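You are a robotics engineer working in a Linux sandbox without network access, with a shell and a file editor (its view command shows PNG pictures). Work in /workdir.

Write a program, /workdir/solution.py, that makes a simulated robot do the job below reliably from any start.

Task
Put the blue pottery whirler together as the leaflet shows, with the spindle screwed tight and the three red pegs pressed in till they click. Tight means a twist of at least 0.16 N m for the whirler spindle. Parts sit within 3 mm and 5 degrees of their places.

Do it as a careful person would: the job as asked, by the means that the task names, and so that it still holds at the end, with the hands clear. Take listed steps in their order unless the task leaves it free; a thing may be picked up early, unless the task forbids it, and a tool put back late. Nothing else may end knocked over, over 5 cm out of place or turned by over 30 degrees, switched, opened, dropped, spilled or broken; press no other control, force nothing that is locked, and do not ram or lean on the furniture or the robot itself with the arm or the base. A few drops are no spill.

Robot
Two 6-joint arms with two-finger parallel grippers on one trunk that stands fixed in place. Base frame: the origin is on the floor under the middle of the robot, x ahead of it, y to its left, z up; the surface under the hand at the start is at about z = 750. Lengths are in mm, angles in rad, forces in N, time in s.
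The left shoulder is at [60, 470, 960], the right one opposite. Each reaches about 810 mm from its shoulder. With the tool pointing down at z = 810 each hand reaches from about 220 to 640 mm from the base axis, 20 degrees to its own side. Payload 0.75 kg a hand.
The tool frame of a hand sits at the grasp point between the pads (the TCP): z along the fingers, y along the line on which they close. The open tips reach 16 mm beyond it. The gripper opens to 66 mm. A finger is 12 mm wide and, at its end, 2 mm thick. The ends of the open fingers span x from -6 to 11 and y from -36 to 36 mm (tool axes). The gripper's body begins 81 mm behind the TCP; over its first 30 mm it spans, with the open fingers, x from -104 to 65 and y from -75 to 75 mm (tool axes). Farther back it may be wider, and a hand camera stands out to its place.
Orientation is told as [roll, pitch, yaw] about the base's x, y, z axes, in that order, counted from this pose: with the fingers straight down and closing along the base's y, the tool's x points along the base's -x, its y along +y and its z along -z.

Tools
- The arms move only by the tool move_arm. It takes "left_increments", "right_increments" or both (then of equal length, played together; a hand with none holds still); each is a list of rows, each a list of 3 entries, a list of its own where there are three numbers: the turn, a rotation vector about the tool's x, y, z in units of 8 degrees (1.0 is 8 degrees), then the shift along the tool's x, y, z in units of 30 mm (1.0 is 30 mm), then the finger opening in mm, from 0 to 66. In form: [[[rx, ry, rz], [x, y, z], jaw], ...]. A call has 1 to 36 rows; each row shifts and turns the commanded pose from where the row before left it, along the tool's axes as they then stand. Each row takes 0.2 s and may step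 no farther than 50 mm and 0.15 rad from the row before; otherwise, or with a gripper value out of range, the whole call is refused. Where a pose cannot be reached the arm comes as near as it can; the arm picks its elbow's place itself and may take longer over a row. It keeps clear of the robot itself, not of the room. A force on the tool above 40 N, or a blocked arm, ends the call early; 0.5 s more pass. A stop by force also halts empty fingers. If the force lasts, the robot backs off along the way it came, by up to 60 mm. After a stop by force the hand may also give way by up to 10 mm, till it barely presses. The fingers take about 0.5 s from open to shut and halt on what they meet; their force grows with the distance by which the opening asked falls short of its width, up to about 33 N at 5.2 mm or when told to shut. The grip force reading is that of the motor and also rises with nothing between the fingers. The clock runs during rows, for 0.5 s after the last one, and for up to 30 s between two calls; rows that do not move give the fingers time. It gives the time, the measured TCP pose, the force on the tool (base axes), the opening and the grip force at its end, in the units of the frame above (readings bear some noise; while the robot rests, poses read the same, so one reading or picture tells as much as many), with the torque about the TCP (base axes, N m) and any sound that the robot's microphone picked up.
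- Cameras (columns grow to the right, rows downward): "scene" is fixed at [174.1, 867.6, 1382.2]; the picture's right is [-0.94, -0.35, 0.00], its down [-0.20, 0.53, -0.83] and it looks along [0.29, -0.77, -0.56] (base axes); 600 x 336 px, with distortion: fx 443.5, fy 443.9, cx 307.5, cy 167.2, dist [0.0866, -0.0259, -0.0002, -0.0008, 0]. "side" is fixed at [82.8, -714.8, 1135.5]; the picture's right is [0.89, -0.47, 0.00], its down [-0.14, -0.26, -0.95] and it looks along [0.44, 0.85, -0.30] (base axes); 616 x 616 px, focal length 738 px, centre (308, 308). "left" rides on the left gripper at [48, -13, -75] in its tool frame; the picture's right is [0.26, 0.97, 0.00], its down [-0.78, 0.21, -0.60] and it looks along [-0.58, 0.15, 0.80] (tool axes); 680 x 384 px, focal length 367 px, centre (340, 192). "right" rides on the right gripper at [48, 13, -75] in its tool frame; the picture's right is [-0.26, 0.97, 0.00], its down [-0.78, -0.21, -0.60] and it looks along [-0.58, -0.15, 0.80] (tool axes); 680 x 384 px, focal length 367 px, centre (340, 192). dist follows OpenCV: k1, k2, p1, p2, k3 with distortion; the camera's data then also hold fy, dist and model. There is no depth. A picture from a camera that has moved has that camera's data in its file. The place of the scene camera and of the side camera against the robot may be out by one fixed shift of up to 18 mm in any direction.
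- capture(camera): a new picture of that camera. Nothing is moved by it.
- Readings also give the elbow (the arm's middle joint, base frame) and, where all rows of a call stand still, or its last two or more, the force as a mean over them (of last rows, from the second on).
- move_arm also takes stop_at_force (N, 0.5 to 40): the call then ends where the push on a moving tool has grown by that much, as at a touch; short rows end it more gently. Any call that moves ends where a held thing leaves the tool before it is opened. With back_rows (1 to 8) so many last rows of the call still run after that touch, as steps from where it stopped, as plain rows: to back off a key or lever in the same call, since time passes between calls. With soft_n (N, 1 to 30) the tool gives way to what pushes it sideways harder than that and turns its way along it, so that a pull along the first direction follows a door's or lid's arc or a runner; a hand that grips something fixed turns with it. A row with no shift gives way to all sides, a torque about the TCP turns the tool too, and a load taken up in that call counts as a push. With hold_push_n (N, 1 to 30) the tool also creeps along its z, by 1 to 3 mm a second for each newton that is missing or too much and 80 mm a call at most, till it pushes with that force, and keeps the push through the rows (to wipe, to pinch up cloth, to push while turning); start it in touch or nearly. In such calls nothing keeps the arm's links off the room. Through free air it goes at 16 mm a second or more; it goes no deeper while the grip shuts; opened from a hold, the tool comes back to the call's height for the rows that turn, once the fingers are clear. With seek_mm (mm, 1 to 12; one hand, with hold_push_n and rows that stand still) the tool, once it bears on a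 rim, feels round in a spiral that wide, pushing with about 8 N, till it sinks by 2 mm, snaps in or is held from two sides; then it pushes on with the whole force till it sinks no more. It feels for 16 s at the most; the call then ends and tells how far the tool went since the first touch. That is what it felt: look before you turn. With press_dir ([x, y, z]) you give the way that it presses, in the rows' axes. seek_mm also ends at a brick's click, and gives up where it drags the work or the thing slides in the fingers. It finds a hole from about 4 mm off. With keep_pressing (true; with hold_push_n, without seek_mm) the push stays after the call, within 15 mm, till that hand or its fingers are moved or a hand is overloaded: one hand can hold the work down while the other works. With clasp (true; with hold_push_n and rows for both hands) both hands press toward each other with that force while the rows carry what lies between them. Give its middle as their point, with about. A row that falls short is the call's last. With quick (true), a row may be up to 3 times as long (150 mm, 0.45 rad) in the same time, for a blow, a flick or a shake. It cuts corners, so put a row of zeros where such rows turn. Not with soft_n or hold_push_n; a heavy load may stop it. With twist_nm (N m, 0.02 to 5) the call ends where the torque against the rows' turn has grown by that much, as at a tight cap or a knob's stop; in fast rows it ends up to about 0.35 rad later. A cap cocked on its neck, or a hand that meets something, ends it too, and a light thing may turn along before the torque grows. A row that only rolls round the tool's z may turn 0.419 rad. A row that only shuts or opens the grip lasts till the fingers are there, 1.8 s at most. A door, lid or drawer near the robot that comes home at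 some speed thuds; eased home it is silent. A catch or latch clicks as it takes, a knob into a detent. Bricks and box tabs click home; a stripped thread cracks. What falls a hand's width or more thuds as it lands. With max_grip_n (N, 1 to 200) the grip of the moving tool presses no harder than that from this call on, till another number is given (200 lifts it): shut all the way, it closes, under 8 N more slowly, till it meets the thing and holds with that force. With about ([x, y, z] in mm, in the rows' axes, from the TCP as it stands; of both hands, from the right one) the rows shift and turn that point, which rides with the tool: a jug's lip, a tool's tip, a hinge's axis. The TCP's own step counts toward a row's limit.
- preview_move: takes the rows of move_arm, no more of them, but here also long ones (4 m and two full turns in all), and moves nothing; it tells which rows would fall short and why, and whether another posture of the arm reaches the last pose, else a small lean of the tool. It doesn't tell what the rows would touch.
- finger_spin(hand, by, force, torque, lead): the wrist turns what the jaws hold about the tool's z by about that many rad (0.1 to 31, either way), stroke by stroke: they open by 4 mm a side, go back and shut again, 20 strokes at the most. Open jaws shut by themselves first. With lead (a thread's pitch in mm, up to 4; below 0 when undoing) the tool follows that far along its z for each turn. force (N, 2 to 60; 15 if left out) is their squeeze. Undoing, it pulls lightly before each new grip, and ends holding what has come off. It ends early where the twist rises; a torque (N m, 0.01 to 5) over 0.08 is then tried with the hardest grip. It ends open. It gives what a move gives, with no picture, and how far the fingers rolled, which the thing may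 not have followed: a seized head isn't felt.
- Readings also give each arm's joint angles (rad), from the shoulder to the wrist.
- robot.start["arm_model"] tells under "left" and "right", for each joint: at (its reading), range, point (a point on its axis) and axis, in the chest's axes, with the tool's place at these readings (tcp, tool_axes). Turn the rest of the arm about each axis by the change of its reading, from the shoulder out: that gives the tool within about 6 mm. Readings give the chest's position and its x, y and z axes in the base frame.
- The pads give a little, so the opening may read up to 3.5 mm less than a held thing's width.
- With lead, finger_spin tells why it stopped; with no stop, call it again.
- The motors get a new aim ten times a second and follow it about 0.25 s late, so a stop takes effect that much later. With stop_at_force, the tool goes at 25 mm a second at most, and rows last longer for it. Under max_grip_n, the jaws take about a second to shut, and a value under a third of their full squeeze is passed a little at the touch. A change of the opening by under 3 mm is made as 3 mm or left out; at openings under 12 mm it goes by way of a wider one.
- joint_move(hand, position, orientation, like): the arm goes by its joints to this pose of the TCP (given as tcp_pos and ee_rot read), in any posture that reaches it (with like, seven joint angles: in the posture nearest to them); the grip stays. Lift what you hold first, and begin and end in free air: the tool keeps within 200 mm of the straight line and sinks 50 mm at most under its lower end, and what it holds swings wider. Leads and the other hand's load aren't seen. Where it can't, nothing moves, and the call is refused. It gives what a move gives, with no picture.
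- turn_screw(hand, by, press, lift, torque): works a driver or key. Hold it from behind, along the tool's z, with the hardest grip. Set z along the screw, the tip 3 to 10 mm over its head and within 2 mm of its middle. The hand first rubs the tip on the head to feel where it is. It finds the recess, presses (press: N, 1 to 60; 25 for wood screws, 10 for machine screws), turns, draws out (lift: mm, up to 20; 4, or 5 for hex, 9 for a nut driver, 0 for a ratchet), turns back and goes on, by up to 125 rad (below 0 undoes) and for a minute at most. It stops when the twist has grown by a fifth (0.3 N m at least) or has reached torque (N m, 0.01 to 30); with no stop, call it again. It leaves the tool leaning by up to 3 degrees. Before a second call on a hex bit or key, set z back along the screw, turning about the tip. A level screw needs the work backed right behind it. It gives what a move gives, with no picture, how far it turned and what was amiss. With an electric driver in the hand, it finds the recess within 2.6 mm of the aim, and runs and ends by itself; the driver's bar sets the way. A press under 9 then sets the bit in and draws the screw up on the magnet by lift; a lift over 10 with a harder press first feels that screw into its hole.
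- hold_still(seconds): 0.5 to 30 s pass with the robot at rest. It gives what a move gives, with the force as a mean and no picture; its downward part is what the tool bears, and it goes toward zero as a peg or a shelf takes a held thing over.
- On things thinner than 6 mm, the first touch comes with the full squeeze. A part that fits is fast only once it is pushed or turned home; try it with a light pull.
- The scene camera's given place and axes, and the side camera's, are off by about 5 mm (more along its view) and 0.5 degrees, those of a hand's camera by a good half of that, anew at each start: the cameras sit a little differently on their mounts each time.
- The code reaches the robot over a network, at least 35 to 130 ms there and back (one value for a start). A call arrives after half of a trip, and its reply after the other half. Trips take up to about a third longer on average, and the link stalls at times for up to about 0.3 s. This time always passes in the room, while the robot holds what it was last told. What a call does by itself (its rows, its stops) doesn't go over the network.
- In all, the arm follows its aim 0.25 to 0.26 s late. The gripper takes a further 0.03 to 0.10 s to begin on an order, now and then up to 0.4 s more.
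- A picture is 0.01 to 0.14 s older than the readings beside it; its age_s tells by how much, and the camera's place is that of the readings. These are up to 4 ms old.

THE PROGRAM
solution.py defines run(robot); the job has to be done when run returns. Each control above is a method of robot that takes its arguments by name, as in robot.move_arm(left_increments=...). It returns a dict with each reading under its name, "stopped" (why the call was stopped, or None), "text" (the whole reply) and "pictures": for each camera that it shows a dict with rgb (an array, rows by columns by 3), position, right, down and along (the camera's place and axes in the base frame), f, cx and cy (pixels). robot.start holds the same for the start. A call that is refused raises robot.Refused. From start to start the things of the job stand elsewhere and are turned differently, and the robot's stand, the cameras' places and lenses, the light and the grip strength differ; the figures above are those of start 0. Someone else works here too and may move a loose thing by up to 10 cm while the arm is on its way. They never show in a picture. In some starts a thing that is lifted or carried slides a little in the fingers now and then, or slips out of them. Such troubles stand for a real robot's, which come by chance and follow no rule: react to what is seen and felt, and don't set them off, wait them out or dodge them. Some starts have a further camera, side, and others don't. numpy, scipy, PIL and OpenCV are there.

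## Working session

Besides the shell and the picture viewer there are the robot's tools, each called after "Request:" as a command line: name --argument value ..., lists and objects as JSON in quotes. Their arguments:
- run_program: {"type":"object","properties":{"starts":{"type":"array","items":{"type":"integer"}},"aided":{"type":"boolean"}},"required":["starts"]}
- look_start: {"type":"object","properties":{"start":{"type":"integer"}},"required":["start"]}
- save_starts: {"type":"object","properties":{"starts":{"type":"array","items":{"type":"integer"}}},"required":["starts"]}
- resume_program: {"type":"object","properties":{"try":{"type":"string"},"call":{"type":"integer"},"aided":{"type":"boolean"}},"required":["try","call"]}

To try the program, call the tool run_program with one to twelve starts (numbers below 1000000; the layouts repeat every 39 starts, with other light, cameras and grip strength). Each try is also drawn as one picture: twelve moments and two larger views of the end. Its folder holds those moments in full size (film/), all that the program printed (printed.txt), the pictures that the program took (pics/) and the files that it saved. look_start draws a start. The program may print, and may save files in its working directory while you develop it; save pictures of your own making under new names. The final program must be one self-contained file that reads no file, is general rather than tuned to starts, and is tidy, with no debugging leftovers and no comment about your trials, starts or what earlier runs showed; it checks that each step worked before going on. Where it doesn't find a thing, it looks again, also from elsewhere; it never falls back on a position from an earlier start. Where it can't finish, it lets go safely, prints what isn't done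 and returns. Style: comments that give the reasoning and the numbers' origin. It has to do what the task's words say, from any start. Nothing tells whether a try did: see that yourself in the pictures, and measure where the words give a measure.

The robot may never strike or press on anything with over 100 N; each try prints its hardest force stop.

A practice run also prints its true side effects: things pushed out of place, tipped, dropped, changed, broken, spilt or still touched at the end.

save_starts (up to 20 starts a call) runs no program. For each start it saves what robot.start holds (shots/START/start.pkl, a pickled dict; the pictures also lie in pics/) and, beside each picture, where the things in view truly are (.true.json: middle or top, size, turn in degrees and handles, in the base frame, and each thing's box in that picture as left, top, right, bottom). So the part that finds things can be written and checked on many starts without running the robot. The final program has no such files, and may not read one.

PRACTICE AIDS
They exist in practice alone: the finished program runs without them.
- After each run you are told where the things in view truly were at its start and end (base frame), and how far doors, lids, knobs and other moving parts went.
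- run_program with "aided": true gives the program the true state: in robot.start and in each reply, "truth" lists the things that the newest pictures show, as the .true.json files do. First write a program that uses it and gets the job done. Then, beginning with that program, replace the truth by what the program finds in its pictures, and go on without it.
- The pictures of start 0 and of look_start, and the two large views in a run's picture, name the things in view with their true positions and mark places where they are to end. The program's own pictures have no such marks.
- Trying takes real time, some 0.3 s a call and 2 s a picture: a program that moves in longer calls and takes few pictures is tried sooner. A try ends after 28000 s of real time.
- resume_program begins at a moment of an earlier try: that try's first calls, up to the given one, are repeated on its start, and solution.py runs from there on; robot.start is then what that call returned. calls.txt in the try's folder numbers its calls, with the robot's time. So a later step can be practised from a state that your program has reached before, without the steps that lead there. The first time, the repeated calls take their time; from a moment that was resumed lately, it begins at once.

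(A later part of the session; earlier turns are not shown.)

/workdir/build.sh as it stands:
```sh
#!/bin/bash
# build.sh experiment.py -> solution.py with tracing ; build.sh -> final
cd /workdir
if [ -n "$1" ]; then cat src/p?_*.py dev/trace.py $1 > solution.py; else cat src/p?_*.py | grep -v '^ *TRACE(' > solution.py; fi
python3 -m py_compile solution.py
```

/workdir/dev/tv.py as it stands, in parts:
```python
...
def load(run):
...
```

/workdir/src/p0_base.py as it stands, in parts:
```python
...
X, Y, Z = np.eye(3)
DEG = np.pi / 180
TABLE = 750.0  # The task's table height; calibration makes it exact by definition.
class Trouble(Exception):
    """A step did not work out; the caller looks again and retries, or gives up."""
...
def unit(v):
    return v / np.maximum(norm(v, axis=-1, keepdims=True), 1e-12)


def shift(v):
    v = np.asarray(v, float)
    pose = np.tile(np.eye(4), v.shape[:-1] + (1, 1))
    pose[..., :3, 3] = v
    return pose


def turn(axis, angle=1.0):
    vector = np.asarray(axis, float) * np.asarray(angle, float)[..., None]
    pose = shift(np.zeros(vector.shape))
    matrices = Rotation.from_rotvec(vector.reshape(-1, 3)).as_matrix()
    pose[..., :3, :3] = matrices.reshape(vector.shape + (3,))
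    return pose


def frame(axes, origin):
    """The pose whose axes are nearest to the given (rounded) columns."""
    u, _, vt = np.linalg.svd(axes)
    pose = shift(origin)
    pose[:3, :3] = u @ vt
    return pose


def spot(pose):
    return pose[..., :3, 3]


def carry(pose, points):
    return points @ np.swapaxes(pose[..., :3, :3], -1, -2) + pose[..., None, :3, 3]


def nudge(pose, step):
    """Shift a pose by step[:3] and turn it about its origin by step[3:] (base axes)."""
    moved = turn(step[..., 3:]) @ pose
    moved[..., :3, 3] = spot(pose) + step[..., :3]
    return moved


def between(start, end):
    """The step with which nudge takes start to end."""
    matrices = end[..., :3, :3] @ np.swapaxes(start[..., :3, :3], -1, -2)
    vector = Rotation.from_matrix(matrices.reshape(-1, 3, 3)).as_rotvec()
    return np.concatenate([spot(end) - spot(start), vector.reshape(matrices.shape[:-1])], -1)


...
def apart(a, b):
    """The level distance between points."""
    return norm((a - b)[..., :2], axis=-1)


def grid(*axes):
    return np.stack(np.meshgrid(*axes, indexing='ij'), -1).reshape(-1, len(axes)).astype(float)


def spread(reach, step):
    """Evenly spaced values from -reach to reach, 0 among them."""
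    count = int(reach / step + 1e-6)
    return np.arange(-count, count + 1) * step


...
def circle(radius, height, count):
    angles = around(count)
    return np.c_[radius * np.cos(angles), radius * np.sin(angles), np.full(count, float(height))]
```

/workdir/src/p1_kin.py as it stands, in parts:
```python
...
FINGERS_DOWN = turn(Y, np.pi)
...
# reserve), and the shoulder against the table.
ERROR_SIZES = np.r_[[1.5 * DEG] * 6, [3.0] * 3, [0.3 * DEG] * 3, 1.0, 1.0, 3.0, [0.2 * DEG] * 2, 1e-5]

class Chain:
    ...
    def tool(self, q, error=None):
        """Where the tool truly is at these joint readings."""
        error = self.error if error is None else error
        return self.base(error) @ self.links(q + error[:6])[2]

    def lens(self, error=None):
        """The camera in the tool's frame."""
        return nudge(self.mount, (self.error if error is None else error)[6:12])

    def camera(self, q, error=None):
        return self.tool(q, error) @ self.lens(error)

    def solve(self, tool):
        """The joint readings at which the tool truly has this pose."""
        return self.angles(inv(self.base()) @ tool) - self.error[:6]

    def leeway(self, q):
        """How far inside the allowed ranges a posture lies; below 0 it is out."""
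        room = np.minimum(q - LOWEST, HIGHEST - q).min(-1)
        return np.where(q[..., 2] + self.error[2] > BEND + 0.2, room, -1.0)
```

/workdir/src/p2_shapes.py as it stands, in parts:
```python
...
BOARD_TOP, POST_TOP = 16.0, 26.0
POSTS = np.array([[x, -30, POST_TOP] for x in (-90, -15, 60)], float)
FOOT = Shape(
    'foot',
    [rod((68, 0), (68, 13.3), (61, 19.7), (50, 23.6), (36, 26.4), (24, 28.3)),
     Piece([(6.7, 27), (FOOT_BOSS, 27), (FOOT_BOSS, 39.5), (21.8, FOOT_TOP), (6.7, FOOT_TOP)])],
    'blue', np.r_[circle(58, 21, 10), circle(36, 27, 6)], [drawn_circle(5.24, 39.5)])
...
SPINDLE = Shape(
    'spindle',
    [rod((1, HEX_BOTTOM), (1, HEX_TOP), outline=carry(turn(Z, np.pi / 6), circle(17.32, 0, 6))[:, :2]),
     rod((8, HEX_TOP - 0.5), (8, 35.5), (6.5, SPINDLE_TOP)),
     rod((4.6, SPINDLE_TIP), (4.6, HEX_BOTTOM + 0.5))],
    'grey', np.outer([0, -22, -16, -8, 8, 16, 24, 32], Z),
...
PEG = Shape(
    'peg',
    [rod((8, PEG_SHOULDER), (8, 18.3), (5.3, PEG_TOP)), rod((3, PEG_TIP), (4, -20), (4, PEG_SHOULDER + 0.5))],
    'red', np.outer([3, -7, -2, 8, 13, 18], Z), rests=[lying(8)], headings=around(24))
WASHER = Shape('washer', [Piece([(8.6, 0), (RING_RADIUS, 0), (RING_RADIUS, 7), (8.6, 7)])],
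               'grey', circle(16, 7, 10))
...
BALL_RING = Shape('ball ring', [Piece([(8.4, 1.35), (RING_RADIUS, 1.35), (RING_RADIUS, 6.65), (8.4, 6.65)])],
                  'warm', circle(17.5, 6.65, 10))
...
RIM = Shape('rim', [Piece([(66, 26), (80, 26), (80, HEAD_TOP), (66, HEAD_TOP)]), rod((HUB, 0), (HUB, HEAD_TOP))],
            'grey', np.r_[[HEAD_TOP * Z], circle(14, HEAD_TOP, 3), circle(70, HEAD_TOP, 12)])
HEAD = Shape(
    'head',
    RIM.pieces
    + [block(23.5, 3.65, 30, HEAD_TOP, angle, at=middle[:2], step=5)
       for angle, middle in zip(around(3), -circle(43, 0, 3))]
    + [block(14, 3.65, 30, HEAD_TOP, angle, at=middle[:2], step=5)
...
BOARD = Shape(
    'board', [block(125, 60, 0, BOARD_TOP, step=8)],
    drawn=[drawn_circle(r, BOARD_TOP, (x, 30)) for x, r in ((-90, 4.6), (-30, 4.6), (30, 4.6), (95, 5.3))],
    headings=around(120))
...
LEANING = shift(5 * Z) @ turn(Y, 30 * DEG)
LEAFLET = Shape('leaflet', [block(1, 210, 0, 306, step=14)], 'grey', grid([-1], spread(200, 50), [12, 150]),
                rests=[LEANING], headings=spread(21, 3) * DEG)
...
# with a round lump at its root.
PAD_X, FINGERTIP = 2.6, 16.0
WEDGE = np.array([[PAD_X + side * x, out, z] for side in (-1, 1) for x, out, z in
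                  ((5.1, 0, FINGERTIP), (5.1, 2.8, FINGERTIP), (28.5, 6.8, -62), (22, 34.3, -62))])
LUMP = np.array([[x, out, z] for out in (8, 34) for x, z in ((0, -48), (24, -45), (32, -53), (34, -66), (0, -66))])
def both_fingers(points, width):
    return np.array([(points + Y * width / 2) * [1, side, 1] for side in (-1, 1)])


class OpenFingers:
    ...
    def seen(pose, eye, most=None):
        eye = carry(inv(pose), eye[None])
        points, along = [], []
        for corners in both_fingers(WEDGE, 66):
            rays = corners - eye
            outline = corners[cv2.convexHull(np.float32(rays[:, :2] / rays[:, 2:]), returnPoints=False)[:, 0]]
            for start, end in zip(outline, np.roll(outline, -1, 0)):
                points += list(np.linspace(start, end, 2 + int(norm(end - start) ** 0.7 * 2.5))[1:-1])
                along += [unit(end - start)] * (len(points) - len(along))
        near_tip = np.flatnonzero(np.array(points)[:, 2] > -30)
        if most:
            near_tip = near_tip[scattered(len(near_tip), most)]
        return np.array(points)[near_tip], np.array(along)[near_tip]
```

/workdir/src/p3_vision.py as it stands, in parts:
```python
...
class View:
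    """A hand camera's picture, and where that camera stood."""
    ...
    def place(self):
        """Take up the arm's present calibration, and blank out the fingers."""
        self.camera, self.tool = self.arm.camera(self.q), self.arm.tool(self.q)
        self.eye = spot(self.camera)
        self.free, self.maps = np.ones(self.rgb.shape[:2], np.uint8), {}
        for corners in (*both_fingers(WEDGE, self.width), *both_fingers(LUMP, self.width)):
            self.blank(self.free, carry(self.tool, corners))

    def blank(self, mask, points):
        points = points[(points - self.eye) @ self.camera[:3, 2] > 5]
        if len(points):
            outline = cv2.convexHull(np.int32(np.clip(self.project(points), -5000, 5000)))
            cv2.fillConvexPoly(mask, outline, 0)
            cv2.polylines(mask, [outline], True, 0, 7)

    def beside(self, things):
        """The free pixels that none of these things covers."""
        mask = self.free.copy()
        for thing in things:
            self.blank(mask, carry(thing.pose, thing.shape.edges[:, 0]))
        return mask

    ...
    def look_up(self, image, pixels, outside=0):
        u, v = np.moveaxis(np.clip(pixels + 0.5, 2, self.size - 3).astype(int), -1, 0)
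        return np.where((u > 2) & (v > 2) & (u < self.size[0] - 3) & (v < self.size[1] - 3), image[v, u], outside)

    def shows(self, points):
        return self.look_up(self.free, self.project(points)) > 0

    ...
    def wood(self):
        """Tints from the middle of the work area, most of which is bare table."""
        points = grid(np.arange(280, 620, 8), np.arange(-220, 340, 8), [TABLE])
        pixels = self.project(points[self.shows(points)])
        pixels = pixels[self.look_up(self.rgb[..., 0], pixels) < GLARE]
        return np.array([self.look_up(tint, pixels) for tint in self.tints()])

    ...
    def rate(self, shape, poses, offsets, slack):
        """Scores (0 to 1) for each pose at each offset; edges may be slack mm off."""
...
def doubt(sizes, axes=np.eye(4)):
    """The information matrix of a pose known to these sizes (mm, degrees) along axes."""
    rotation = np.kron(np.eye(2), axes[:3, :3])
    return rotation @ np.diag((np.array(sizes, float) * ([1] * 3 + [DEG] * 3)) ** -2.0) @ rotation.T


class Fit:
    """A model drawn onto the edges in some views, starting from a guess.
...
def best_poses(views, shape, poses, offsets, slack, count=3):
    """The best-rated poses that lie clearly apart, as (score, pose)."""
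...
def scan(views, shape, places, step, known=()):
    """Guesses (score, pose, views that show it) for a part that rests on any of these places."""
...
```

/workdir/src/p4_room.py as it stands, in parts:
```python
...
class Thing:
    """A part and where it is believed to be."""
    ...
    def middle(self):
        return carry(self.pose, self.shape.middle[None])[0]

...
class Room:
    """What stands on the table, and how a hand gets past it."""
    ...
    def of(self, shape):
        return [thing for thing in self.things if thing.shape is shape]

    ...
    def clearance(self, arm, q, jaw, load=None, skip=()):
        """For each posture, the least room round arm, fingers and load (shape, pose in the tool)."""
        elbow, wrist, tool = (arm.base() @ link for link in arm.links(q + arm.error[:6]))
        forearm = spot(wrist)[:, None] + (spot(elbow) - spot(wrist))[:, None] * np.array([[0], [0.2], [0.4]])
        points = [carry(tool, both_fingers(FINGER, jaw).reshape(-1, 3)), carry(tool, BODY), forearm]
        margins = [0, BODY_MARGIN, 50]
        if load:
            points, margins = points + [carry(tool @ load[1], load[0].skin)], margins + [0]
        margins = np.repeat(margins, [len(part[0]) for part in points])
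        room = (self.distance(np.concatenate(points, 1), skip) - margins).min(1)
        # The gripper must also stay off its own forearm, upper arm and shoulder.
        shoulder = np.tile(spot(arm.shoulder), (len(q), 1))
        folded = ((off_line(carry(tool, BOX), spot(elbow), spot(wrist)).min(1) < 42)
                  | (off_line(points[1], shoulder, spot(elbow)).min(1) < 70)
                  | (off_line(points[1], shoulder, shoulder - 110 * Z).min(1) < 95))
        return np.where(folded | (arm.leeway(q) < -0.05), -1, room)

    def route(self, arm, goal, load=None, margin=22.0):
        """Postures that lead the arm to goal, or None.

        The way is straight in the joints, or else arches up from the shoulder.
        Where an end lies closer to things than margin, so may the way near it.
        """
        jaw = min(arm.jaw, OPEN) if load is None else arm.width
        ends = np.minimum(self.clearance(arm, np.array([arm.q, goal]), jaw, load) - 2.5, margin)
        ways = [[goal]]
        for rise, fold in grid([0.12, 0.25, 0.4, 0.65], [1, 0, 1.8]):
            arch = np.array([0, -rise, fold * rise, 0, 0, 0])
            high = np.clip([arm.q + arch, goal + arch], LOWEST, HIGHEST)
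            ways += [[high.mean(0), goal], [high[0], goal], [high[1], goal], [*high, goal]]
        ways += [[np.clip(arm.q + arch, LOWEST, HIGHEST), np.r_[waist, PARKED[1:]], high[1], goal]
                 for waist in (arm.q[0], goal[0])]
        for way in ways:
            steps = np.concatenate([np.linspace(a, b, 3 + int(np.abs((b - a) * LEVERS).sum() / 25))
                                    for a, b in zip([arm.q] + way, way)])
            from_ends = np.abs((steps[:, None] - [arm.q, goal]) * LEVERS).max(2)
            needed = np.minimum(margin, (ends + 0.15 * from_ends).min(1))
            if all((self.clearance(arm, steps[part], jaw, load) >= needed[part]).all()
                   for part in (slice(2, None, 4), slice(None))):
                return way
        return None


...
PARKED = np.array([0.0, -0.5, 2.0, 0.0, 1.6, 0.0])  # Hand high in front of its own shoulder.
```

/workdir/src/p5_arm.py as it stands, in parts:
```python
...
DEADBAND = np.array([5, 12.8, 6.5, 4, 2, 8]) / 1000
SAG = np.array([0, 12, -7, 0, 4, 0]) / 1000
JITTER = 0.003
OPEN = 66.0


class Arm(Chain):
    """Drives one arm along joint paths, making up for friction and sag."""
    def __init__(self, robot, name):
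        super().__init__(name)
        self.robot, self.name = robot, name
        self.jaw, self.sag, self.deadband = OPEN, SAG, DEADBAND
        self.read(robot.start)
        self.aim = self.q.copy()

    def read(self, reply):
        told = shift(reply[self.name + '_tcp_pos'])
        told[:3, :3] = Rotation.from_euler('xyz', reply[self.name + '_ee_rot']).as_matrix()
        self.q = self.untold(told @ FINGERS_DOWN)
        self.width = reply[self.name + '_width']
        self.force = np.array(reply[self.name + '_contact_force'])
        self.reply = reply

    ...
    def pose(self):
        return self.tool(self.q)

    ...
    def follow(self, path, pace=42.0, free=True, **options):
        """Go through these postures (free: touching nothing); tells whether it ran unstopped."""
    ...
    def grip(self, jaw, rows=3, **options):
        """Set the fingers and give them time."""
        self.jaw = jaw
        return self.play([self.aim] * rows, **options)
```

```bash
cd /workdir; cat > src/p6_eyes.py <<'E'
# ------------------------------------------- looking: calibration and search

def area(step, height=0.0):
    """Places all over the stretch that the hands can reach."""
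    return grid(np.arange(200, 760, step), np.arange(-400, 580, step), [TABLE + height])


def ray(pixel):
    """A pixel's direction in a hand camera's frame."""
    return unit(np.r_[np.array(pixel) - (340, 192), 367.4])


def resting(shape):
    """How well a part's pose is known from the top it rests on, before a fit."""
    return doubt([10, 10, 1.5, 5, 5, 15] if shape in (PEG, SPINDLE) else [10, 10, 0.7, 0.5, 0.5, 15])


class Eyes:
    """Moves the hands about to look: calibrates the arms and finds the parts."""

    def __init__(self, robot):
        self.robot, self.room = robot, Room()
        self.left, self.right = self.arms = Arm(robot, 'left'), Arm(robot, 'right')
        self.views = []
        self.foot = None
        self.chance = np.random.default_rng(0)

    def travel(self, arm, goal):
        """Take the arm to a posture; the other one waits out of the way."""
        for mover, target in ((self.arms[arm is self.left], PARKED), (arm, goal)):
            if np.abs(mover.q - target).max() > (0.06 if mover is not arm else 0.001):
                way = self.room.route(mover, target)
                if way is None:
                    raise Trouble(f'no free way for the {mover.name} hand')
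                if not mover.follow(way, 30 if mover.load else 44):
                    raise Trouble(mover.reply['stopped'])

    def look(self, arm):
        view = View(self.robot.capture(camera=arm.name)['pictures'][arm.name], arm)
        self.views = self.views[-30:] + [view]
        return view

    def stands(self, arm, target, distances, steepest=90, flattest=40, count=1500):
        """Random postures in which the target shows between the open fingertips."""
        pick = self.chance.uniform
        aim = ray((340, 125))
        cameras = (shift(target) @ turn(Z, pick(-np.pi, np.pi, count))
                   @ turn(Y, (90 - pick(flattest, steepest, count)) * DEG) @ shift(np.outer(pick(*distances, count), Z))
                   @ turn(Z, pick(-np.pi, np.pi, count)) @ FINGERS_DOWN @ turn(np.cross(aim, Z)))
        q = arm.solve(cameras @ inv(arm.lens()))
        return q[arm.leeway(q) > 0.03]

    def go_to_best(self, arm, postures, costs, margin=20.0):
        """Open the hand at the cheapest of the postures that is clear and can be got to."""
        order = np.argsort(costs)[:400]
        for first in range(0, len(order), 40):
            batch = postures[order[first:first + 40]]
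            for goal in batch[self.room.clearance(arm, batch, OPEN) > margin][:4]:
                if self.room.route(arm, goal) is not None:
                    self.travel(arm, goal)
                    if arm.jaw != OPEN:
                        arm.grip(OPEN)
                    return True
        return False

    # The fingertips give each camera's place on its hand, and the foot, seen from
    # several sides, gives the joints' zeros: in truth it stays where it is.

    def see_fingers(self, arm, view):
        """The middle of the open fingertips in the camera's frame."""
        view.free[:] = 1
        guess = best_poses([view], OpenFingers, view.tool[None], grid(*[spread(12, 2)] * 3), 1.5, 1)[0][1]
        fit = Fit(OpenFingers, guess, [view], doubt([5, 5, 5, 0.3, 0.3, 0.3]), 2)
        if fit.match < 0.5:
            return None
        arm.error[6:9] += (spot(view.tool) - spot(fit.pose)) @ view.tool[:3, :3]
        return carry(inv(view.camera) @ fit.pose, FINGERTIP * Z[None])[0]

    def see_foot(self, view):
        """The foot's fit in a view whose place may still be centimetres off, or None."""
        loose = doubt([30, 30, 30, 5, 5, 0.1])
        fits = [Fit(FOOT, pose, [view], loose, 6)
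                for height in (-20, -7, 7, 20) for _, pose, _ in scan([view], FOOT, area(6, height), 6)[:1]]
        fits = [fit for fit in fits if fit.match > 0.4 and fit.tint > 0.45 and fit.visible > 0.45]
        if not fits:
            return None
        # The dome's outline fits nearly as well at other tilts, so those are tried too.
        best = max(fits, key=lambda fit: fit.match * fit.visible ** 0.3)
        fits = [Fit(FOOT, nudge(best.pose, np.r_[0, 0, 0, tilt]), [view], loose, 4) for tilt in circle(3 * DEG, 0, 4)]
        best = max(fits + [best], key=lambda fit: fit.match)
        return best if best.match > 0.68 else None

    def adjust(self, tips, sightings):
        """Least squares for both arms' errors and the foot's place; gives the covariance and each sighting's misfit."""
        size = len(ERROR_SIZES)
        scales = np.r_[ERROR_SIZES, ERROR_SIZES, 100, 100]
        owners, q, seen, weights = (np.array(column) for column in zip(*sightings))

        def misfits(state):
            values, rows, feet = state * scales, [state[:-2]], seen.copy()
            for arm, error in zip(self.arms, (values[:size], values[size:-2])):
                if tips[arm] is not None:
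                    rows.append((carry(arm.lens(error), tips[arm][None])[0] - FINGERTIP * Z) / 0.35)
                if arm in owners:
                    feet[owners == arm] = arm.camera(q[owners == arm], error) @ seen[owners == arm]
            off = np.c_[spot(feet) - np.r_[values[-2:], TABLE], -feet[:, 1, 2], feet[:, 0, 2]]
            return np.concatenate(rows + [(weights @ off[..., None]).ravel()])

        state = np.r_[self.left.error, self.right.error, self.foot.middle[:2]] / scales
        for _ in range(5):
            misfit = misfits(state)
            slopes = np.array([misfits(state + 1e-4 * step) - misfit for step in np.eye(len(state))]).T / 1e-4
            trust = 1 / (1 + (misfit / 4) ** 2)  # A poor sighting must not drag the rest along.
            covariance = inv(slopes.T @ (slopes * trust[:, None]) + 1e-6 * np.eye(len(state)))
            state -= covariance @ slopes.T @ (trust * misfit)
        values = state * scales
        self.left.error, self.right.error = values[:size], values[size:-2]
        self.foot.pose = shift(np.r_[values[-2:], TABLE])
        return covariance * np.outer(scales, scales), norm(misfit[-5 * len(q):].reshape(-1, 5), axis=1)

    def telling_stands(self, arm, covariance):
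        """Postures to see the foot from, and how little each would tell about this arm."""
        size = len(ERROR_SIZES)
        own = np.r_[np.arange(size) + (size if arm is self.right else 0), -2, -1]
        q = self.stands(arm, self.foot.middle, (215, 400), flattest=28, count=5000)[:500]
        seen = inv(arm.camera(q)) @ self.foot.pose
        slopes = [between(self.foot.pose, arm.camera(q, arm.error + 1e-3 * step) @ seen) / 1e-3 / step.sum()
                  for step in np.diag(ERROR_SIZES)]
        slopes = np.stack(slopes + [np.tile(-axis, (len(q), 1)) for axis in np.eye(6)[:2]], 2)
        noise = np.outer(norm(spot(seen), axis=1) / 250, [0.4, 0.4, 0.6, 0.3 * DEG, 0.3 * DEG])
        slopes = slopes[:, :5] / noise[..., None]
        gain = np.linalg.slogdet(np.eye(5) + slopes @ covariance[np.ix_(own, own)] @ slopes.transpose(0, 2, 1))[1]
        return q, 0.15 * np.abs(q - arm.q).max(1) - gain

    def calibrate(self):
        self.views = [View(self.robot.start['pictures'][arm.name], arm) for arm in self.arms]
        self.learn_wood()
        tips = {arm: self.see_fingers(arm, view) for arm, view in zip(self.arms, self.views)}
        for _ in range(3):
            self.learn_wood()
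            self.find_foot()
            if self.sight_foot(tips):
                return self.learn_wood()
            # Sightings that keep disagreeing mean that the foot was moved meanwhile.
            self.views = [self.look(arm) for arm in self.arms]
            for arm in self.arms:
                arm.error = np.r_[np.zeros(6), arm.error[6:9], np.zeros(9)]
        raise Trouble('the arms could not be calibrated on the foot')

    def sight_foot(self, tips, wanted=8):
        """Gather sightings till each arm has enough that agree; tells whether it has."""
        sightings, covariance = [], np.diag(np.r_[ERROR_SIZES, ERROR_SIZES, 30, 30] ** 2)
        for _ in range(3 * wanted + 2):
            counts = {arm: sum(sighting[0] is arm for sighting in sightings) for arm in self.arms}
            arm = self.right if counts[self.right] < wanted else self.left
            if counts[arm] >= wanted:
                return True
            # At first the hand may be 30 mm from where it seems to be.
            if not self.go_to_best(arm, *self.telling_stands(arm, covariance), margin=45 if counts[arm] < 2 else 22):
                break
            view = self.look(arm)
            fit = self.see_foot(view)
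            if fit:
                sightings.append((arm, view.q, inv(view.camera) @ fit.pose, self.weights(fit, view)))
                covariance, misfits = self.adjust(tips, sightings)
                TRACE('calib', arm, fit, misfits.max())
                if counts[arm] >= 4 and misfits.max() > 7:  # Five errors of size 1 make about 2.2.
                    del sightings[misfits.argmax()]
                    covariance, _ = self.adjust(tips, sightings)
        return False

    @staticmethod
    def weights(fit, view):
        """What turns a sighting's errors in place and tilt into independent ones of size 1."""
        # Edges are good to about half a pixel; the joints' readings to 0.15 mm and 0.05 degrees.
        covariance = inv(fit.knowledge / 0.5 ** 2 + doubt([30, 30, 30, 5, 5, 0.1]))[:5, :5]
        sight = spot(fit.pose) - view.eye
        covariance[:3, :3] += (0.15 ** 2 + (0.05 * DEG * norm(sight)) ** 2) * np.eye(3) + np.outer(sight, sight) / 1e6
        covariance[3:, 3:] += (0.15 * DEG) ** 2 * np.eye(2)
        return inv(np.linalg.cholesky(covariance))

    def learn_wood(self):
        """Bring the views up to date, and take the table's colour in each camera from them."""
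        for view in self.views:
            view.place()
        for arm in self.arms:
            tints = np.hstack([view.wood() for view in self.views if view.arm is arm])
            if tints.shape[1] > 50:
                arm.wood = np.median(tints, 1)

    def find_foot(self):
        """The foot roughly, from the newest pictures or else from further ones."""
        self.room.things, self.room.wall = [], 540.0
        views = self.views
        for _ in range(14):
            fits = [fit for fit in map(self.see_foot, views) if fit]
            if fits:
                place = spot(max(fits, key=lambda fit: fit.match * fit.visible).pose)
                self.foot = Thing(FOOT, shift(np.r_[place[:2], TABLE]))
                # The leaflet cannot stand nearer than the foot's far rim.
                self.room.things, self.room.wall = [self.foot], place[0] + 80
                return
            views = [self.explore(self.views, area(10))]
        raise Trouble('the foot is nowhere to be seen')

    def explore(self, views, wanted, gaze=(300, 440)):
        """Take the picture that shows most of those wanted places which the views have not."""
        def shown(view, camera, mask):
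            # A place counts only if a part on it would show whole, from near and steep enough.
            local = carry(inv(camera), wanted + 10 * Z)
            pixels = local[..., :2] / np.maximum(local[..., 2:], 1) * view.focal + view.centre
            inland = cv2.distanceTransform(np.pad(mask[1:-1, 1:-1], 1), cv2.DIST_L2, 3)
            room = view.look_up(inland, pixels) * local[..., 2] / view.focal
            distance = norm(local, axis=-1)
            return np.clip(room / 30, 0, 1) * (distance < 500) * (spot(camera)[..., 2:] - TABLE > 0.6 * distance)

        # Places in the middle of those wanted come first, and those under large things not at all.
        large = [thing for thing in self.room.things if thing.shape in (FOOT, HEAD, LEAFLET)]
        need = np.exp(-(apart(wanted, wanted.mean(0)) / 400) ** 2) * (self.room.distance(wanted + 20 * Z, table=False) > 0)
        for view in views:
            need *= 1 - 0.7 * shown(view, view.camera, view.beside(large))
        options = []
        for arm in self.arms:
            targets = wanted[self.chance.choice(len(wanted), 2000, p=(need + 1e-9) / (need + 1e-9).sum())]
            q = self.stands(arm, targets, gaze, flattest=45, count=2000)[:150]
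            if len(q):
                gain = shown(self.views[0], arm.camera(q), self.views[0].between_fingers(arm)) @ need
                options.append((-gain / (1 + 0.05 * np.abs(q - arm.q).max(1)), q, arm))
        for costs, q, arm in sorted(options, key=lambda option: option[0].min()):
            if self.go_to_best(arm, q, costs):
                return self.look(arm)
        raise Trouble('no place to look from')

    def find_leaflet(self):
        places = grid(self.foot.middle[0] + np.arange(80, 340, 8), np.arange(-250, 450, 12), [TABLE])
        poses = turn(Z, LEAFLET.headings) @ LEANING
        for _ in range(4):
            guess = best_poses(self.views, LEAFLET, poses, places, 7, 1)[0][1]
            fit = Fit(LEAFLET, guess, self.views, doubt([20, 20, 1, 0.5, 0.5, 5]), 10)
            TRACE('leaflet', fit)
            if fit.match > 0.4 and fit.tint > 0.45:
                self.room.things.append(Thing(LEAFLET, fit.pose))
                return
            self.explore([], places[places[:, 0] < self.foot.middle[0] + 230][::5])

    def search(self, shape, views, places, count):
        """Up to count new parts of this shape that two or more of the views agree on."""
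        known = [thing for thing in self.room.things if thing.shape is not BOARD]
        model, found = RIM if shape is HEAD else shape, []
        for score, guess, best in scan(views, model, places, STEPS[shape], known)[:4 * count]:
            if len(found) == count or score < 0.56:
                break
            fit = Fit(model, guess, best, resting(shape), 0.8 * STEPS[shape])
            if shape is HEAD:
                guess = best_poses(best, HEAD, turn(Z, HEAD.headings), spot(fit.pose)[None], 2)[0][1]
                fit = Fit(HEAD, guess, best, resting(HEAD))
            thing = Thing(shape, fit.pose)
            apart_from_others = all(other.distance(thing.middle[None]) > 3 and norm(other.middle - thing.middle) > 14
                                    for other in known + found)
            TRACE('search', score, fit, len(best), apart_from_others)
            if len(best) > 1 and fit.match > 0.42 and score + fit.match > 1.12 and apart_from_others:
                found.append(thing)
        return found

    def find_board(self, ring, views):
        """The board, from a ring that sits on one of its posts; or None."""
        poses = (turn(Z, BOARD.headings)[:, None] @ shift(-POSTS)).reshape(-1, 4, 4)
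        place = np.r_[spot(ring.pose)[:2], TABLE + POST_TOP]
        views = sorted(views, key=lambda view: -view.shows(place + circle(60, 0, 12)).mean() / norm(view.eye - place))[:4]
        scores = np.mean([view.rate(BOARD, poses, place[None], 3)[:, 0] for view in views], 0)
        fits = [Fit(BOARD, shift(place) @ poses[k], views, resting(BOARD), 4) for k in np.argsort(-scores)[:5]]
        fit = max(fits, key=lambda fit: fit.match)
        TRACE('board', scores.max(), fit)
        return Thing(BOARD, fit.pose) if fit.match > 0.35 else None

    def survey(self):
        """Look about till every part is found."""
        room = self.room
        self.find_leaflet()
        for _ in range(6):
            for _ in range(3):
                self.explore(self.views, area(12))
            for shape, count, height in ((HEAD, 1, 0), (PEG, 3, 0), (WASHER, 2, POST_TOP), (SPINDLE, 1, 0)):
                if len(room.of(shape)) < count:
                    room.things += self.search(shape, self.views, area(STEPS[shape], height), count - len(room.of(shape)))
            board = len(room.of(WASHER)) == 2 and not room.of(BOARD) and self.find_board(room.of(WASHER)[0], self.views)
            if board:  # The ball ring is on the post that holds no washer; a close look will confirm it.
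                posts = carry(board.pose, POSTS)
                free = np.min([apart(posts, washer.middle) for washer in room.of(WASHER)], 0).argmax()
                room.things += [board, Thing(BALL_RING, shift(posts[free]))]
            if [len(room.of(shape)) for shape in (HEAD, PEG, SPINDLE, BOARD)] == [1, 3, 1, 1]:
                room.unknown = 0.0
                return
        raise Trouble('not all parts could be found')


STEPS = {FOOT: 6, HEAD: 5, SPINDLE: 4, PEG: 3, WASHER: 3, BALL_RING: 3}  # The search's grid for each part.


E
python3 - <<'E'
p='/workdir/src/p3_vision.py';s=open(p).read()
s=s.replace("""        self.free, self.maps = np.ones(self.rgb.shape[:2], np.uint8), {}
        for corners in (*both_fingers(WEDGE, self.width), *both_fingers(LUMP, self.width)):
            self.blank(self.free, carry(self.tool, corners))
""","""        self.free, self.maps = self.between_fingers(self.arm, self.width), {}

    def between_fingers(self, arm, width=OPEN):
        \"\"\"The pixels that an arm's fingers leave free.\"\"\"
        mask = np.ones(self.rgb.shape[:2], np.uint8)
        for corners in (*both_fingers(WEDGE, width), *both_fingers(LUMP, width)):
            self.blank(mask, carry(self.camera @ inv(arm.lens()), corners))
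        return mask
""")
open(p,'w').write(s)
p='/workdir/src/p2_shapes.py';s=open(p).read()
s=s.replace("PAD_X, FINGERTIP = 2.6, 16.0","PAD_X, FINGERTIP, OPEN = 2.6, 16.0, 66.0").replace("both_fingers(WEDGE, 66)","both_fingers(WEDGE, OPEN)")
open(p,'w').write(s)
p='/workdir/src/p5_arm.py';s=open(p).read()
s=s.replace("OPEN = 66.0\n","").replace("""        self.jaw, self.sag, self.deadband = OPEN, SAG, DEADBAND
""","""        self.jaw, self.sag, self.deadband = OPEN, SAG, DEADBAND
        self.load = None  # What the fingers hold, with its pose in the tool's frame.
        self.wood = np.array([0.5, 0.17])  # The table's tints in this camera, till they are measured.
""")
open(p,'w').write(s)
p='/workdir/src/p4_room.py';s=open(p).read()
s=s.replace("fingers and load (shape, pose in the tool)","fingers and load").replace("carry(tool @ load[1], load[0].skin)","carry(tool @ load.pose, load.shape.skin)")
s=s.replace("def route(self, arm, goal, load=None, margin=22.0):","def route(self, arm, goal, margin=22.0):").replace("        jaw = min(arm.jaw, OPEN) if load is None else arm.width\n","        jaw, load = arm.width, arm.load\n")
open(p,'w').write(s)
p='/workdir/src/p1_kin.py';s=open(p).read()
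s=s.replace("ERROR_SIZES = np.r_[[1.5 * DEG] * 6, [3.0]","ERROR_SIZES = np.r_[np.array([1.5, 1.5, 1.5, 3, 2, 2.5]) * DEG, [3.0]")
open(p,'w').write(s)
E
cat > dev/trace.py <<'E'
import pickle,time,os
np.set_printoptions(precision=2,suppress=True,linewidth=250)
class Counted:
    """counts calls as calls.txt does, logs replies"""
    n=0;clock=0
    def __init__(s,r): s.r=r;s.start=r.start;s.Refused=r.Refused
    def __getattr__(s,k):
        f=getattr(s.r,k)
        def g(**a):
            out=f(**a);Counted.n+=1;Counted.clock=out.get('clock',Counted.clock)
            if k!='capture':
                LOG.append((Counted.n,k,a,{x:y for x,y in out.items() if x!='pictures'}))
            return out
        return g
LOG=[]
def TRACE(tag,*a):
    def f(x):
        if isinstance(x,Fit): return f"[{getattr(x.shape,'name','')} {spot(x.pose)} z{x.pose[:3,2]} m{x.match:.2f} v{x.visible:.2f} t{x.tint:.2f}]"
        if isinstance(x,Chain): return x.name
        if isinstance(x,Shape): return x.name
        if isinstance(x,Thing): return f"<{x.shape.name} {spot(x.pose)} z{x.pose[:3,2]}>"
        if isinstance(x,np.ndarray) and x.shape==(4,4): return f"P{spot(x)}z{x[:3,2]}"
        if isinstance(x,np.ndarray) and x.size>12: return f"rms{np.sqrt(np.mean(x**2)):.2f}"
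        if isinstance(x,float): return f"{x:.2f}"
        return str(x)
    with open('trace.txt','a') as o: print(f'#{Counted.n} t{Counted.clock:.0f} c{time.process_time():.0f}',tag,*map(f,a),file=o)
    if tag=='step': checkpoint(*a)
SHAPES={s.name:s for s in (FOOT,SPINDLE,PEG,WASHER,BALL_RING,HEAD,BOARD,LEAFLET,RIM)}
class _P(pickle.Pickler):
    def persistent_id(s,o):
        if isinstance(o,Shape): return ('shape',o.name)
        if isinstance(o,Counted): return ('robot',)
        if isinstance(o,type) and o.__name__ in ('Thing','Room','Arm','Eyes','Job','Hands','View'): return ('class',o.__name__)
def checkpoint(job,*a):
    views=job.views;job.views=[]
    with open(f'state_{Counted.n}.pkl','wb') as o: _P(o).dump(job)
    job.views=views;save_log()
def save_log(): pickle.dump(LOG,open('log.pkl','wb'))
def restore(path,robot):
    class U(pickle.Unpickler):
        def persistent_load(s,p): return SHAPES[p[1]] if p[0]=='shape' else robot if p[0]=='robot' else globals()[p[1]]
    Counted.n=int(path.split('_')[-1][:-4])
    return U(open(path,'rb')).load()
def dump_views(e,name='views.pkl'):
    pickle.dump(dict(err=[a.error for a in e.arms],wood=[a.wood for a in e.arms],foot=e.foot.pose,views=[(v.arm.name,v.q,v.width,cv2.imencode('.png',v.rgb)[1]) for v in e.views]),open(name,'wb'))
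E
cat > dev/e7.py <<'E'
def run(robot):
    e=Eyes(Counted(robot))
    e.calibrate()
    for a in e.arms: TRACE('err',a,a.error[:6]/DEG,a.error[6:9],a.error[9:12]/DEG,a.error[12:15],a.error[15:]/DEG,a.wood)
    try: e.survey()
    finally:
        for t in e.room.things: TRACE('thing',t)
        dump_views(e)
    TRACE('step',e)
E
./build.sh dev/e7.py; python3 - <<'E'
import pickle
for r in ['008_start0','009_start7','009_start13','009_start24','009_start27']: print(pickle.load(open(f'/workdir/runs/{r}/views.pkl','rb'))['wood'])
E
head -5 runs/009_start7/calls.txt; tail -2 runs/009_start7/calls.txt
```

```text
[[np.float32(0.3468709), np.float32(0.10668874)], [np.float32(0.38217115), np.float32(0.11477518)]]
[[np.float32(0.39641523), np.float32(0.11551285)], [np.float32(0.54880476), np.float32(0.19035387)]]
[[np.float32(0.61848545), np.float32(0.26481628)], [np.float32(0.4164424), np.float32(0.1233058)]]
[[np.float32(0.34662485), np.float32(0.08643246)], [np.float32(0.35950756), np.float32(0.09207487)]]
[[np.float32(0.4033928), np.float32(0.12543392)], [np.float32(0.15472198), np.float32(0.030094385)]]
1 4.2 s move_arm
2 7.2 s move_arm
3 7.3 s capture
4 15.7 s move_arm
5 18.5 s move_arm
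51 152.7 s move_arm
52 152.8 s capture
```

```bash
cd /workdir; sed -i 's/np.array(\[0.5, 0.17\])/np.array([0.42, 0.13])/' src/p5_arm.py; ./build.sh dev/e7.py
```

```text
(no output)
```

Request:
run_program --starts '[0,1,32,27,12,3]'

```text
start 0: the program ran to its end; ended at 134 s after 43 calls; force stops 0; side effects: none; picture: runs/010_start0/film.png
truly, at the start (base frame, mm): bearing washer middle [360.0, -115.0, 779.0], turned 90.0 degrees; ball ring middle [435.0, -115.0, 780.0], turned 90.0 degrees; bearing washer middle [510.0, -115.0, 779.0], turned 90.0 degrees; spoked whirler head middle [488.0, 314.0, 770.0], turned -133.0 degrees; whirler spindle middle [315.0, -166.0, 763.0], turned 85.0 degrees; centring peg middle [334.0, 22.0, 758.0], turned -149.0 degrees; centring peg middle [316.0, 171.0, 758.0], turned -140.0 degrees; centring peg middle [641.0, -187.0, 758.0], turned 162.0 degrees; whirler parts board middle [450.0, -85.0, 765.0], turned -90.0 degrees; cast whirler foot middle [460.0, 115.0, 771.0], turned -90.0 degrees
truly, at the end (base frame, mm): bearing washer middle [360.0, -115.0, 779.0], turned 90.0 degrees; ball ring middle [435.0, -115.0, 780.0], turned 90.0 degrees; bearing washer middle [510.0, -115.0, 779.0], turned 90.0 degrees; spoked whirler head middle [488.0, 314.0, 770.0], turned -133.0 degrees; whirler spindle middle [315.0, -166.0, 763.0], turned 85.0 degrees; centring peg middle [334.0, 22.0, 758.0], turned -149.0 degrees; centring peg middle [316.0, 171.0, 758.0], turned -140.0 degrees; centring peg middle [641.0, -187.0, 758.0], turned 162.0 degrees; whirler parts board middle [450.0, -85.0, 765.0], turned -90.0 degrees; cast whirler foot middle [460.0, 115.0, 771.0], turned -90.0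 degrees; leaflet middle [756.0, 176.0, 883.0], turned -84.0 degrees

start 1: the program crashed; ended at 346 s after 83 calls; force stops 0; side effects: none; picture: runs/010_start1/film.png
truly, at the start (base frame, mm): bearing washer middle [449.0, -305.0, 779.0], turned 96.0 degrees; ball ring middle [524.0, -297.0, 780.0], turned 96.0 degrees; bearing washer middle [598.0, -289.0, 779.0], turned 96.0 degrees; spoked whirler head middle [570.0, 175.0, 770.0], turned -178.0 degrees; whirler spindle middle [455.0, -194.0, 772.0], turned 0.0 degrees; centring peg middle [630.0, -47.0, 758.0], turned 118.0 degrees; centring peg middle [397.0, 42.0, 758.0], turned -169.0 degrees; centring peg middle [330.0, -200.0, 758.0], turned -89.0 degrees; cast whirler foot middle [510.0, -35.0, 771.0], turned -90.0 degrees; whirler parts board middle [535.0, -266.0, 765.0], turned -84.0 degrees
truly, at the end (base frame, mm): bearing washer middle [449.0, -305.0, 779.0], turned 96.0 degrees; ball ring middle [524.0, -297.0, 780.0], turned 96.0 degrees; bearing washer middle [598.0, -289.0, 779.0], turned 96.0 degrees; spoked whirler head middle [570.0, 175.0, 770.0], turned -178.0 degrees; whirler spindle middle [455.0, -194.0, 772.0], turned 0.0 degrees; centring peg middle [630.0, -47.0, 758.0], turned 118.0 degrees; centring peg middle [397.0, 42.0, 758.0], turned -169.0 degrees; centring peg middle [330.0, -200.0, 758.0], turned -89.0 degrees; cast whirler foot middle [510.0, -35.0, 771.0], turned -90.0 degrees; leaflet middle [793.0, -71.0, 883.0], turned -88.0 degrees; whirler parts board middle [535.0, -266.0, 765.0], turned -84.0 degrees
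truly, parts that move: door lever turns from 0 (shut) to 40 (open) degrees: -0 at the start, -0 to -0 on the way, -0 at the end
Traceback (most recent call last):
  File "solution.py", line 1217, in run
    try: e.survey()
         ~~~~~~~~^^
  File "solution.py", line 1162, in survey
    raise Trouble('not all parts could be found')
<run_path>.Trouble: not all parts could be found

start 32: the program ran to its end; ended at 142 s after 43 calls; force stops 0; side effects: none; picture: runs/010_start32/film.png
truly, at the start (base frame, mm): bearing washer middle [356.0, -221.0, 779.0], turned 89.0 degrees; ball ring middle [431.0, -223.0, 780.0], turned 89.0 degrees; bearing washer middle [506.0, -225.0, 779.0], turned 89.0 degrees; spoked whirler head middle [547.0, 211.0, 770.0], turned -36.0 degrees; whirler spindle middle [371.0, -48.0, 763.0], turned -52.0 degrees; centring peg middle [530.0, -294.0, 758.0], turned 101.0 degrees; centring peg middle [436.0, -297.0, 758.0], turned 152.0 degrees; centring peg middle [377.0, 64.0, 758.0], turned -167.0 degrees; cast whirler foot middle [510.0, 15.0, 771.0], turned -90.0 degrees; whirler parts board middle [446.0, -194.0, 765.0], turned -91.0 degrees; leaflet middle [783.0, -67.0, 883.0], turned -93.0 degrees
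truly, at the end (base frame, mm): bearing washer middle [356.0, -221.0, 779.0], turned 89.0 degrees; ball ring middle [431.0, -223.0, 780.0], turned 89.0 degrees; bearing washer middle [506.0, -225.0, 779.0], turned 89.0 degrees; spoked whirler head middle [547.0, 211.0, 770.0], turned -36.0 degrees; whirler spindle middle [371.0, -48.0, 763.0], turned -52.0 degrees; centring peg middle [530.0, -294.0, 758.0], turned 101.0 degrees; centring peg middle [436.0, -297.0, 758.0], turned 152.0 degrees; centring peg middle [377.0, 64.0, 758.0], turned -167.0 degrees; whirler parts board middle [446.0, -194.0, 765.0], turned -91.0 degrees; cast whirler foot middle [510.0, 15.0, 771.0], turned -90.0 degrees

start 27: the program ran to its end; ended at 169 s after 49 calls; force stops 0; side effects: none; picture: runs/010_start27/film.png
truly, at the start (base frame, mm): bearing washer middle [360.0, -15.0, 779.0], turned 90.0 degrees; ball ring middle [435.0, -15.0, 780.0], turned 90.0 degrees; bearing washer middle [510.0, -15.0, 779.0], turned 90.0 degrees; spoked whirler head middle [518.0, 413.0, 770.0], turned 158.0 degrees; whirler spindle middle [512.0, -86.0, 763.0], turned 158.0 degrees; centring peg middle [363.0, 102.0, 758.0], turned -1.0 degrees; centring peg middle [607.0, 143.0, 758.0], turned 129.0 degrees; centring peg middle [326.0, 264.0, 758.0], turned 25.0 degrees; whirler parts board middle [450.0, 15.0, 765.0], turned -90.0 degrees; cast whirler foot middle [460.0, 215.0, 771.0], turned -90.0 degrees
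truly, at the end (base frame, mm): bearing washer middle [360.0, -15.0, 779.0], turned 90.0 degrees; ball ring middle [435.0, -15.0, 780.0], turned 90.0 degrees; bearing washer middle [510.0, -15.0, 779.0], turned 90.0 degrees; spoked whirler head middle [518.0, 413.0, 770.0], turned 158.0 degrees; whirler spindle middle [512.0, -86.0, 763.0], turned 158.0 degrees; centring peg middle [363.0, 102.0, 758.0], turned -1.0 degrees; centring peg middle [607.0, 143.0, 758.0], turned 129.0 degrees; centring peg middle [326.0, 264.0, 758.0], turned 25.0 degrees; leaflet middle [766.0, 204.0, 883.0], turned -94.0 degrees; cast whirler foot middle [460.0, 215.0, 771.0], turned -90.0 degrees

start 12: the program crashed; ended at 111 s after 35 calls; force stops 0; side effects: none; picture: runs/010_start12/film.png
truly, at the start (base frame, mm): bearing washer middle [360.0, -115.0, 779.0], turned 90.0 degrees; ball ring middle [435.0, -115.0, 780.0], turned 90.0 degrees; bearing washer middle [510.0, -115.0, 779.0], turned 90.0 degrees; spoked whirler head middle [407.0, 323.0, 770.0], turned 172.0 degrees; whirler spindle middle [572.0, -160.0, 773.0], turned 163.0 degrees; centring peg middle [382.0, 7.0, 758.0], turned -31.0 degrees; centring peg middle [416.0, -179.0, 758.0], turned 11.0 degrees; centring peg middle [282.0, -120.0, 758.0], turned 7.0 degrees; cast whirler foot middle [460.0, 115.0, 771.0], turned -90.0 degrees; whirler parts board middle [450.0, -85.0, 765.0], turned -90.0 degrees; leaflet middle [735.0, 182.0, 883.0], turned -95.0 degrees
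truly, at the end (base frame, mm): bearing washer middle [360.0, -115.0, 779.0], turned 90.0 degrees; ball ring middle [435.0, -115.0, 780.0], turned 90.0 degrees; bearing washer middle [510.0, -115.0, 779.0], turned 90.0 degrees; spoked whirler head middle [407.0, 323.0, 770.0], turned 172.0 degrees; whirler spindle middle [572.0, -160.0, 773.0], turned 163.0 degrees; centring peg middle [382.0, 7.0, 758.0], turned -31.0 degrees; centring peg middle [416.0, -179.0, 758.0], turned 11.0 degrees; centring peg middle [282.0, -120.0, 758.0], turned 7.0 degrees; cast whirler foot middle [460.0, 115.0, 771.0], turned -90.0 degrees; leaflet middle [735.0, 182.0, 883.0], turned -95.0 degrees; whirler parts board middle [450.0, -85.0, 765.0], turned -90.0 degrees
Traceback (most recent call last):
  File "solution.py", line 1217, in run
    try: e.survey()
         ~~~~~~~~^^
  File "solution.py", line 1150, in survey
    self.explore(self.views, area(12))
    ~~~~~~~~~~~~^^^^^^^^^^^^^^^^^^^^^^
  File "solution.py", line 1098, in explore
    if self.go_to_best(arm, q, costs):
       ~~~~~~~~~~~~~~~^^^^^^^^^^^^^^^
  File "solution.py", line 928, in go_to_best
    self.travel(arm, goal)
    ~~~~~~~~~~~^^^^^^^^^^^
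  File "solution.py", line 902, in travel
    raise Trouble(f'no free way for the {mover.name} hand')
<run_path>.Trouble: no free way for the left hand

start 3: the program ran to its end; ended at 128 s after 43 calls; force stops 0; side effects: none; picture: runs/010_start3/film.png
truly, at the start (base frame, mm): bearing washer middle [303.0, -175.0, 779.0], turned 86.0 degrees; ball ring middle [378.0, -179.0, 780.0], turned 86.0 degrees; bearing washer middle [453.0, -184.0, 779.0], turned 86.0 degrees; spoked whirler head middle [417.0, 245.0, 770.0], turned -99.0 degrees; whirler spindle middle [318.0, 9.0, 763.0], turned -121.0 degrees; centring peg middle [461.0, -38.0, 758.0], turned 85.0 degrees; centring peg middle [336.0, 114.0, 758.0], turned 165.0 degrees; centring peg middle [610.0, 31.0, 758.0], turned 16.0 degrees; whirler parts board middle [395.0, -150.0, 765.0], turned -94.0 degrees; cast whirler foot middle [460.0, 65.0, 771.0], turned -90.0 degrees
truly, at the end (base frame, mm): bearing washer middle [303.0, -175.0, 779.0], turned 86.0 degrees; ball ring middle [378.0, -179.0, 780.0], turned 86.0 degrees; bearing washer middle [453.0, -184.0, 779.0], turned 86.0 degrees; spoked whirler head middle [417.0, 245.0, 770.0], turned -99.0 degrees; whirler spindle middle [318.0, 9.0, 763.0], turned -121.0 degrees; centring peg middle [461.0, -38.0, 758.0], turned 85.0 degrees; centring peg middle [336.0, 114.0, 758.0], turned 165.0 degrees; centring peg middle [610.0, 31.0, 758.0], turned 16.0 degrees; whirler parts board middle [395.0, -150.0, 765.0], turned -94.0 degrees; cast whirler foot middle [460.0, 65.0, 771.0], turned -90.0 degrees
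truly, parts that move: door lever turns from 0 (shut) to 40 (open) degrees: -0 at the start, -0 to -0 on the way, -0 at the end
```

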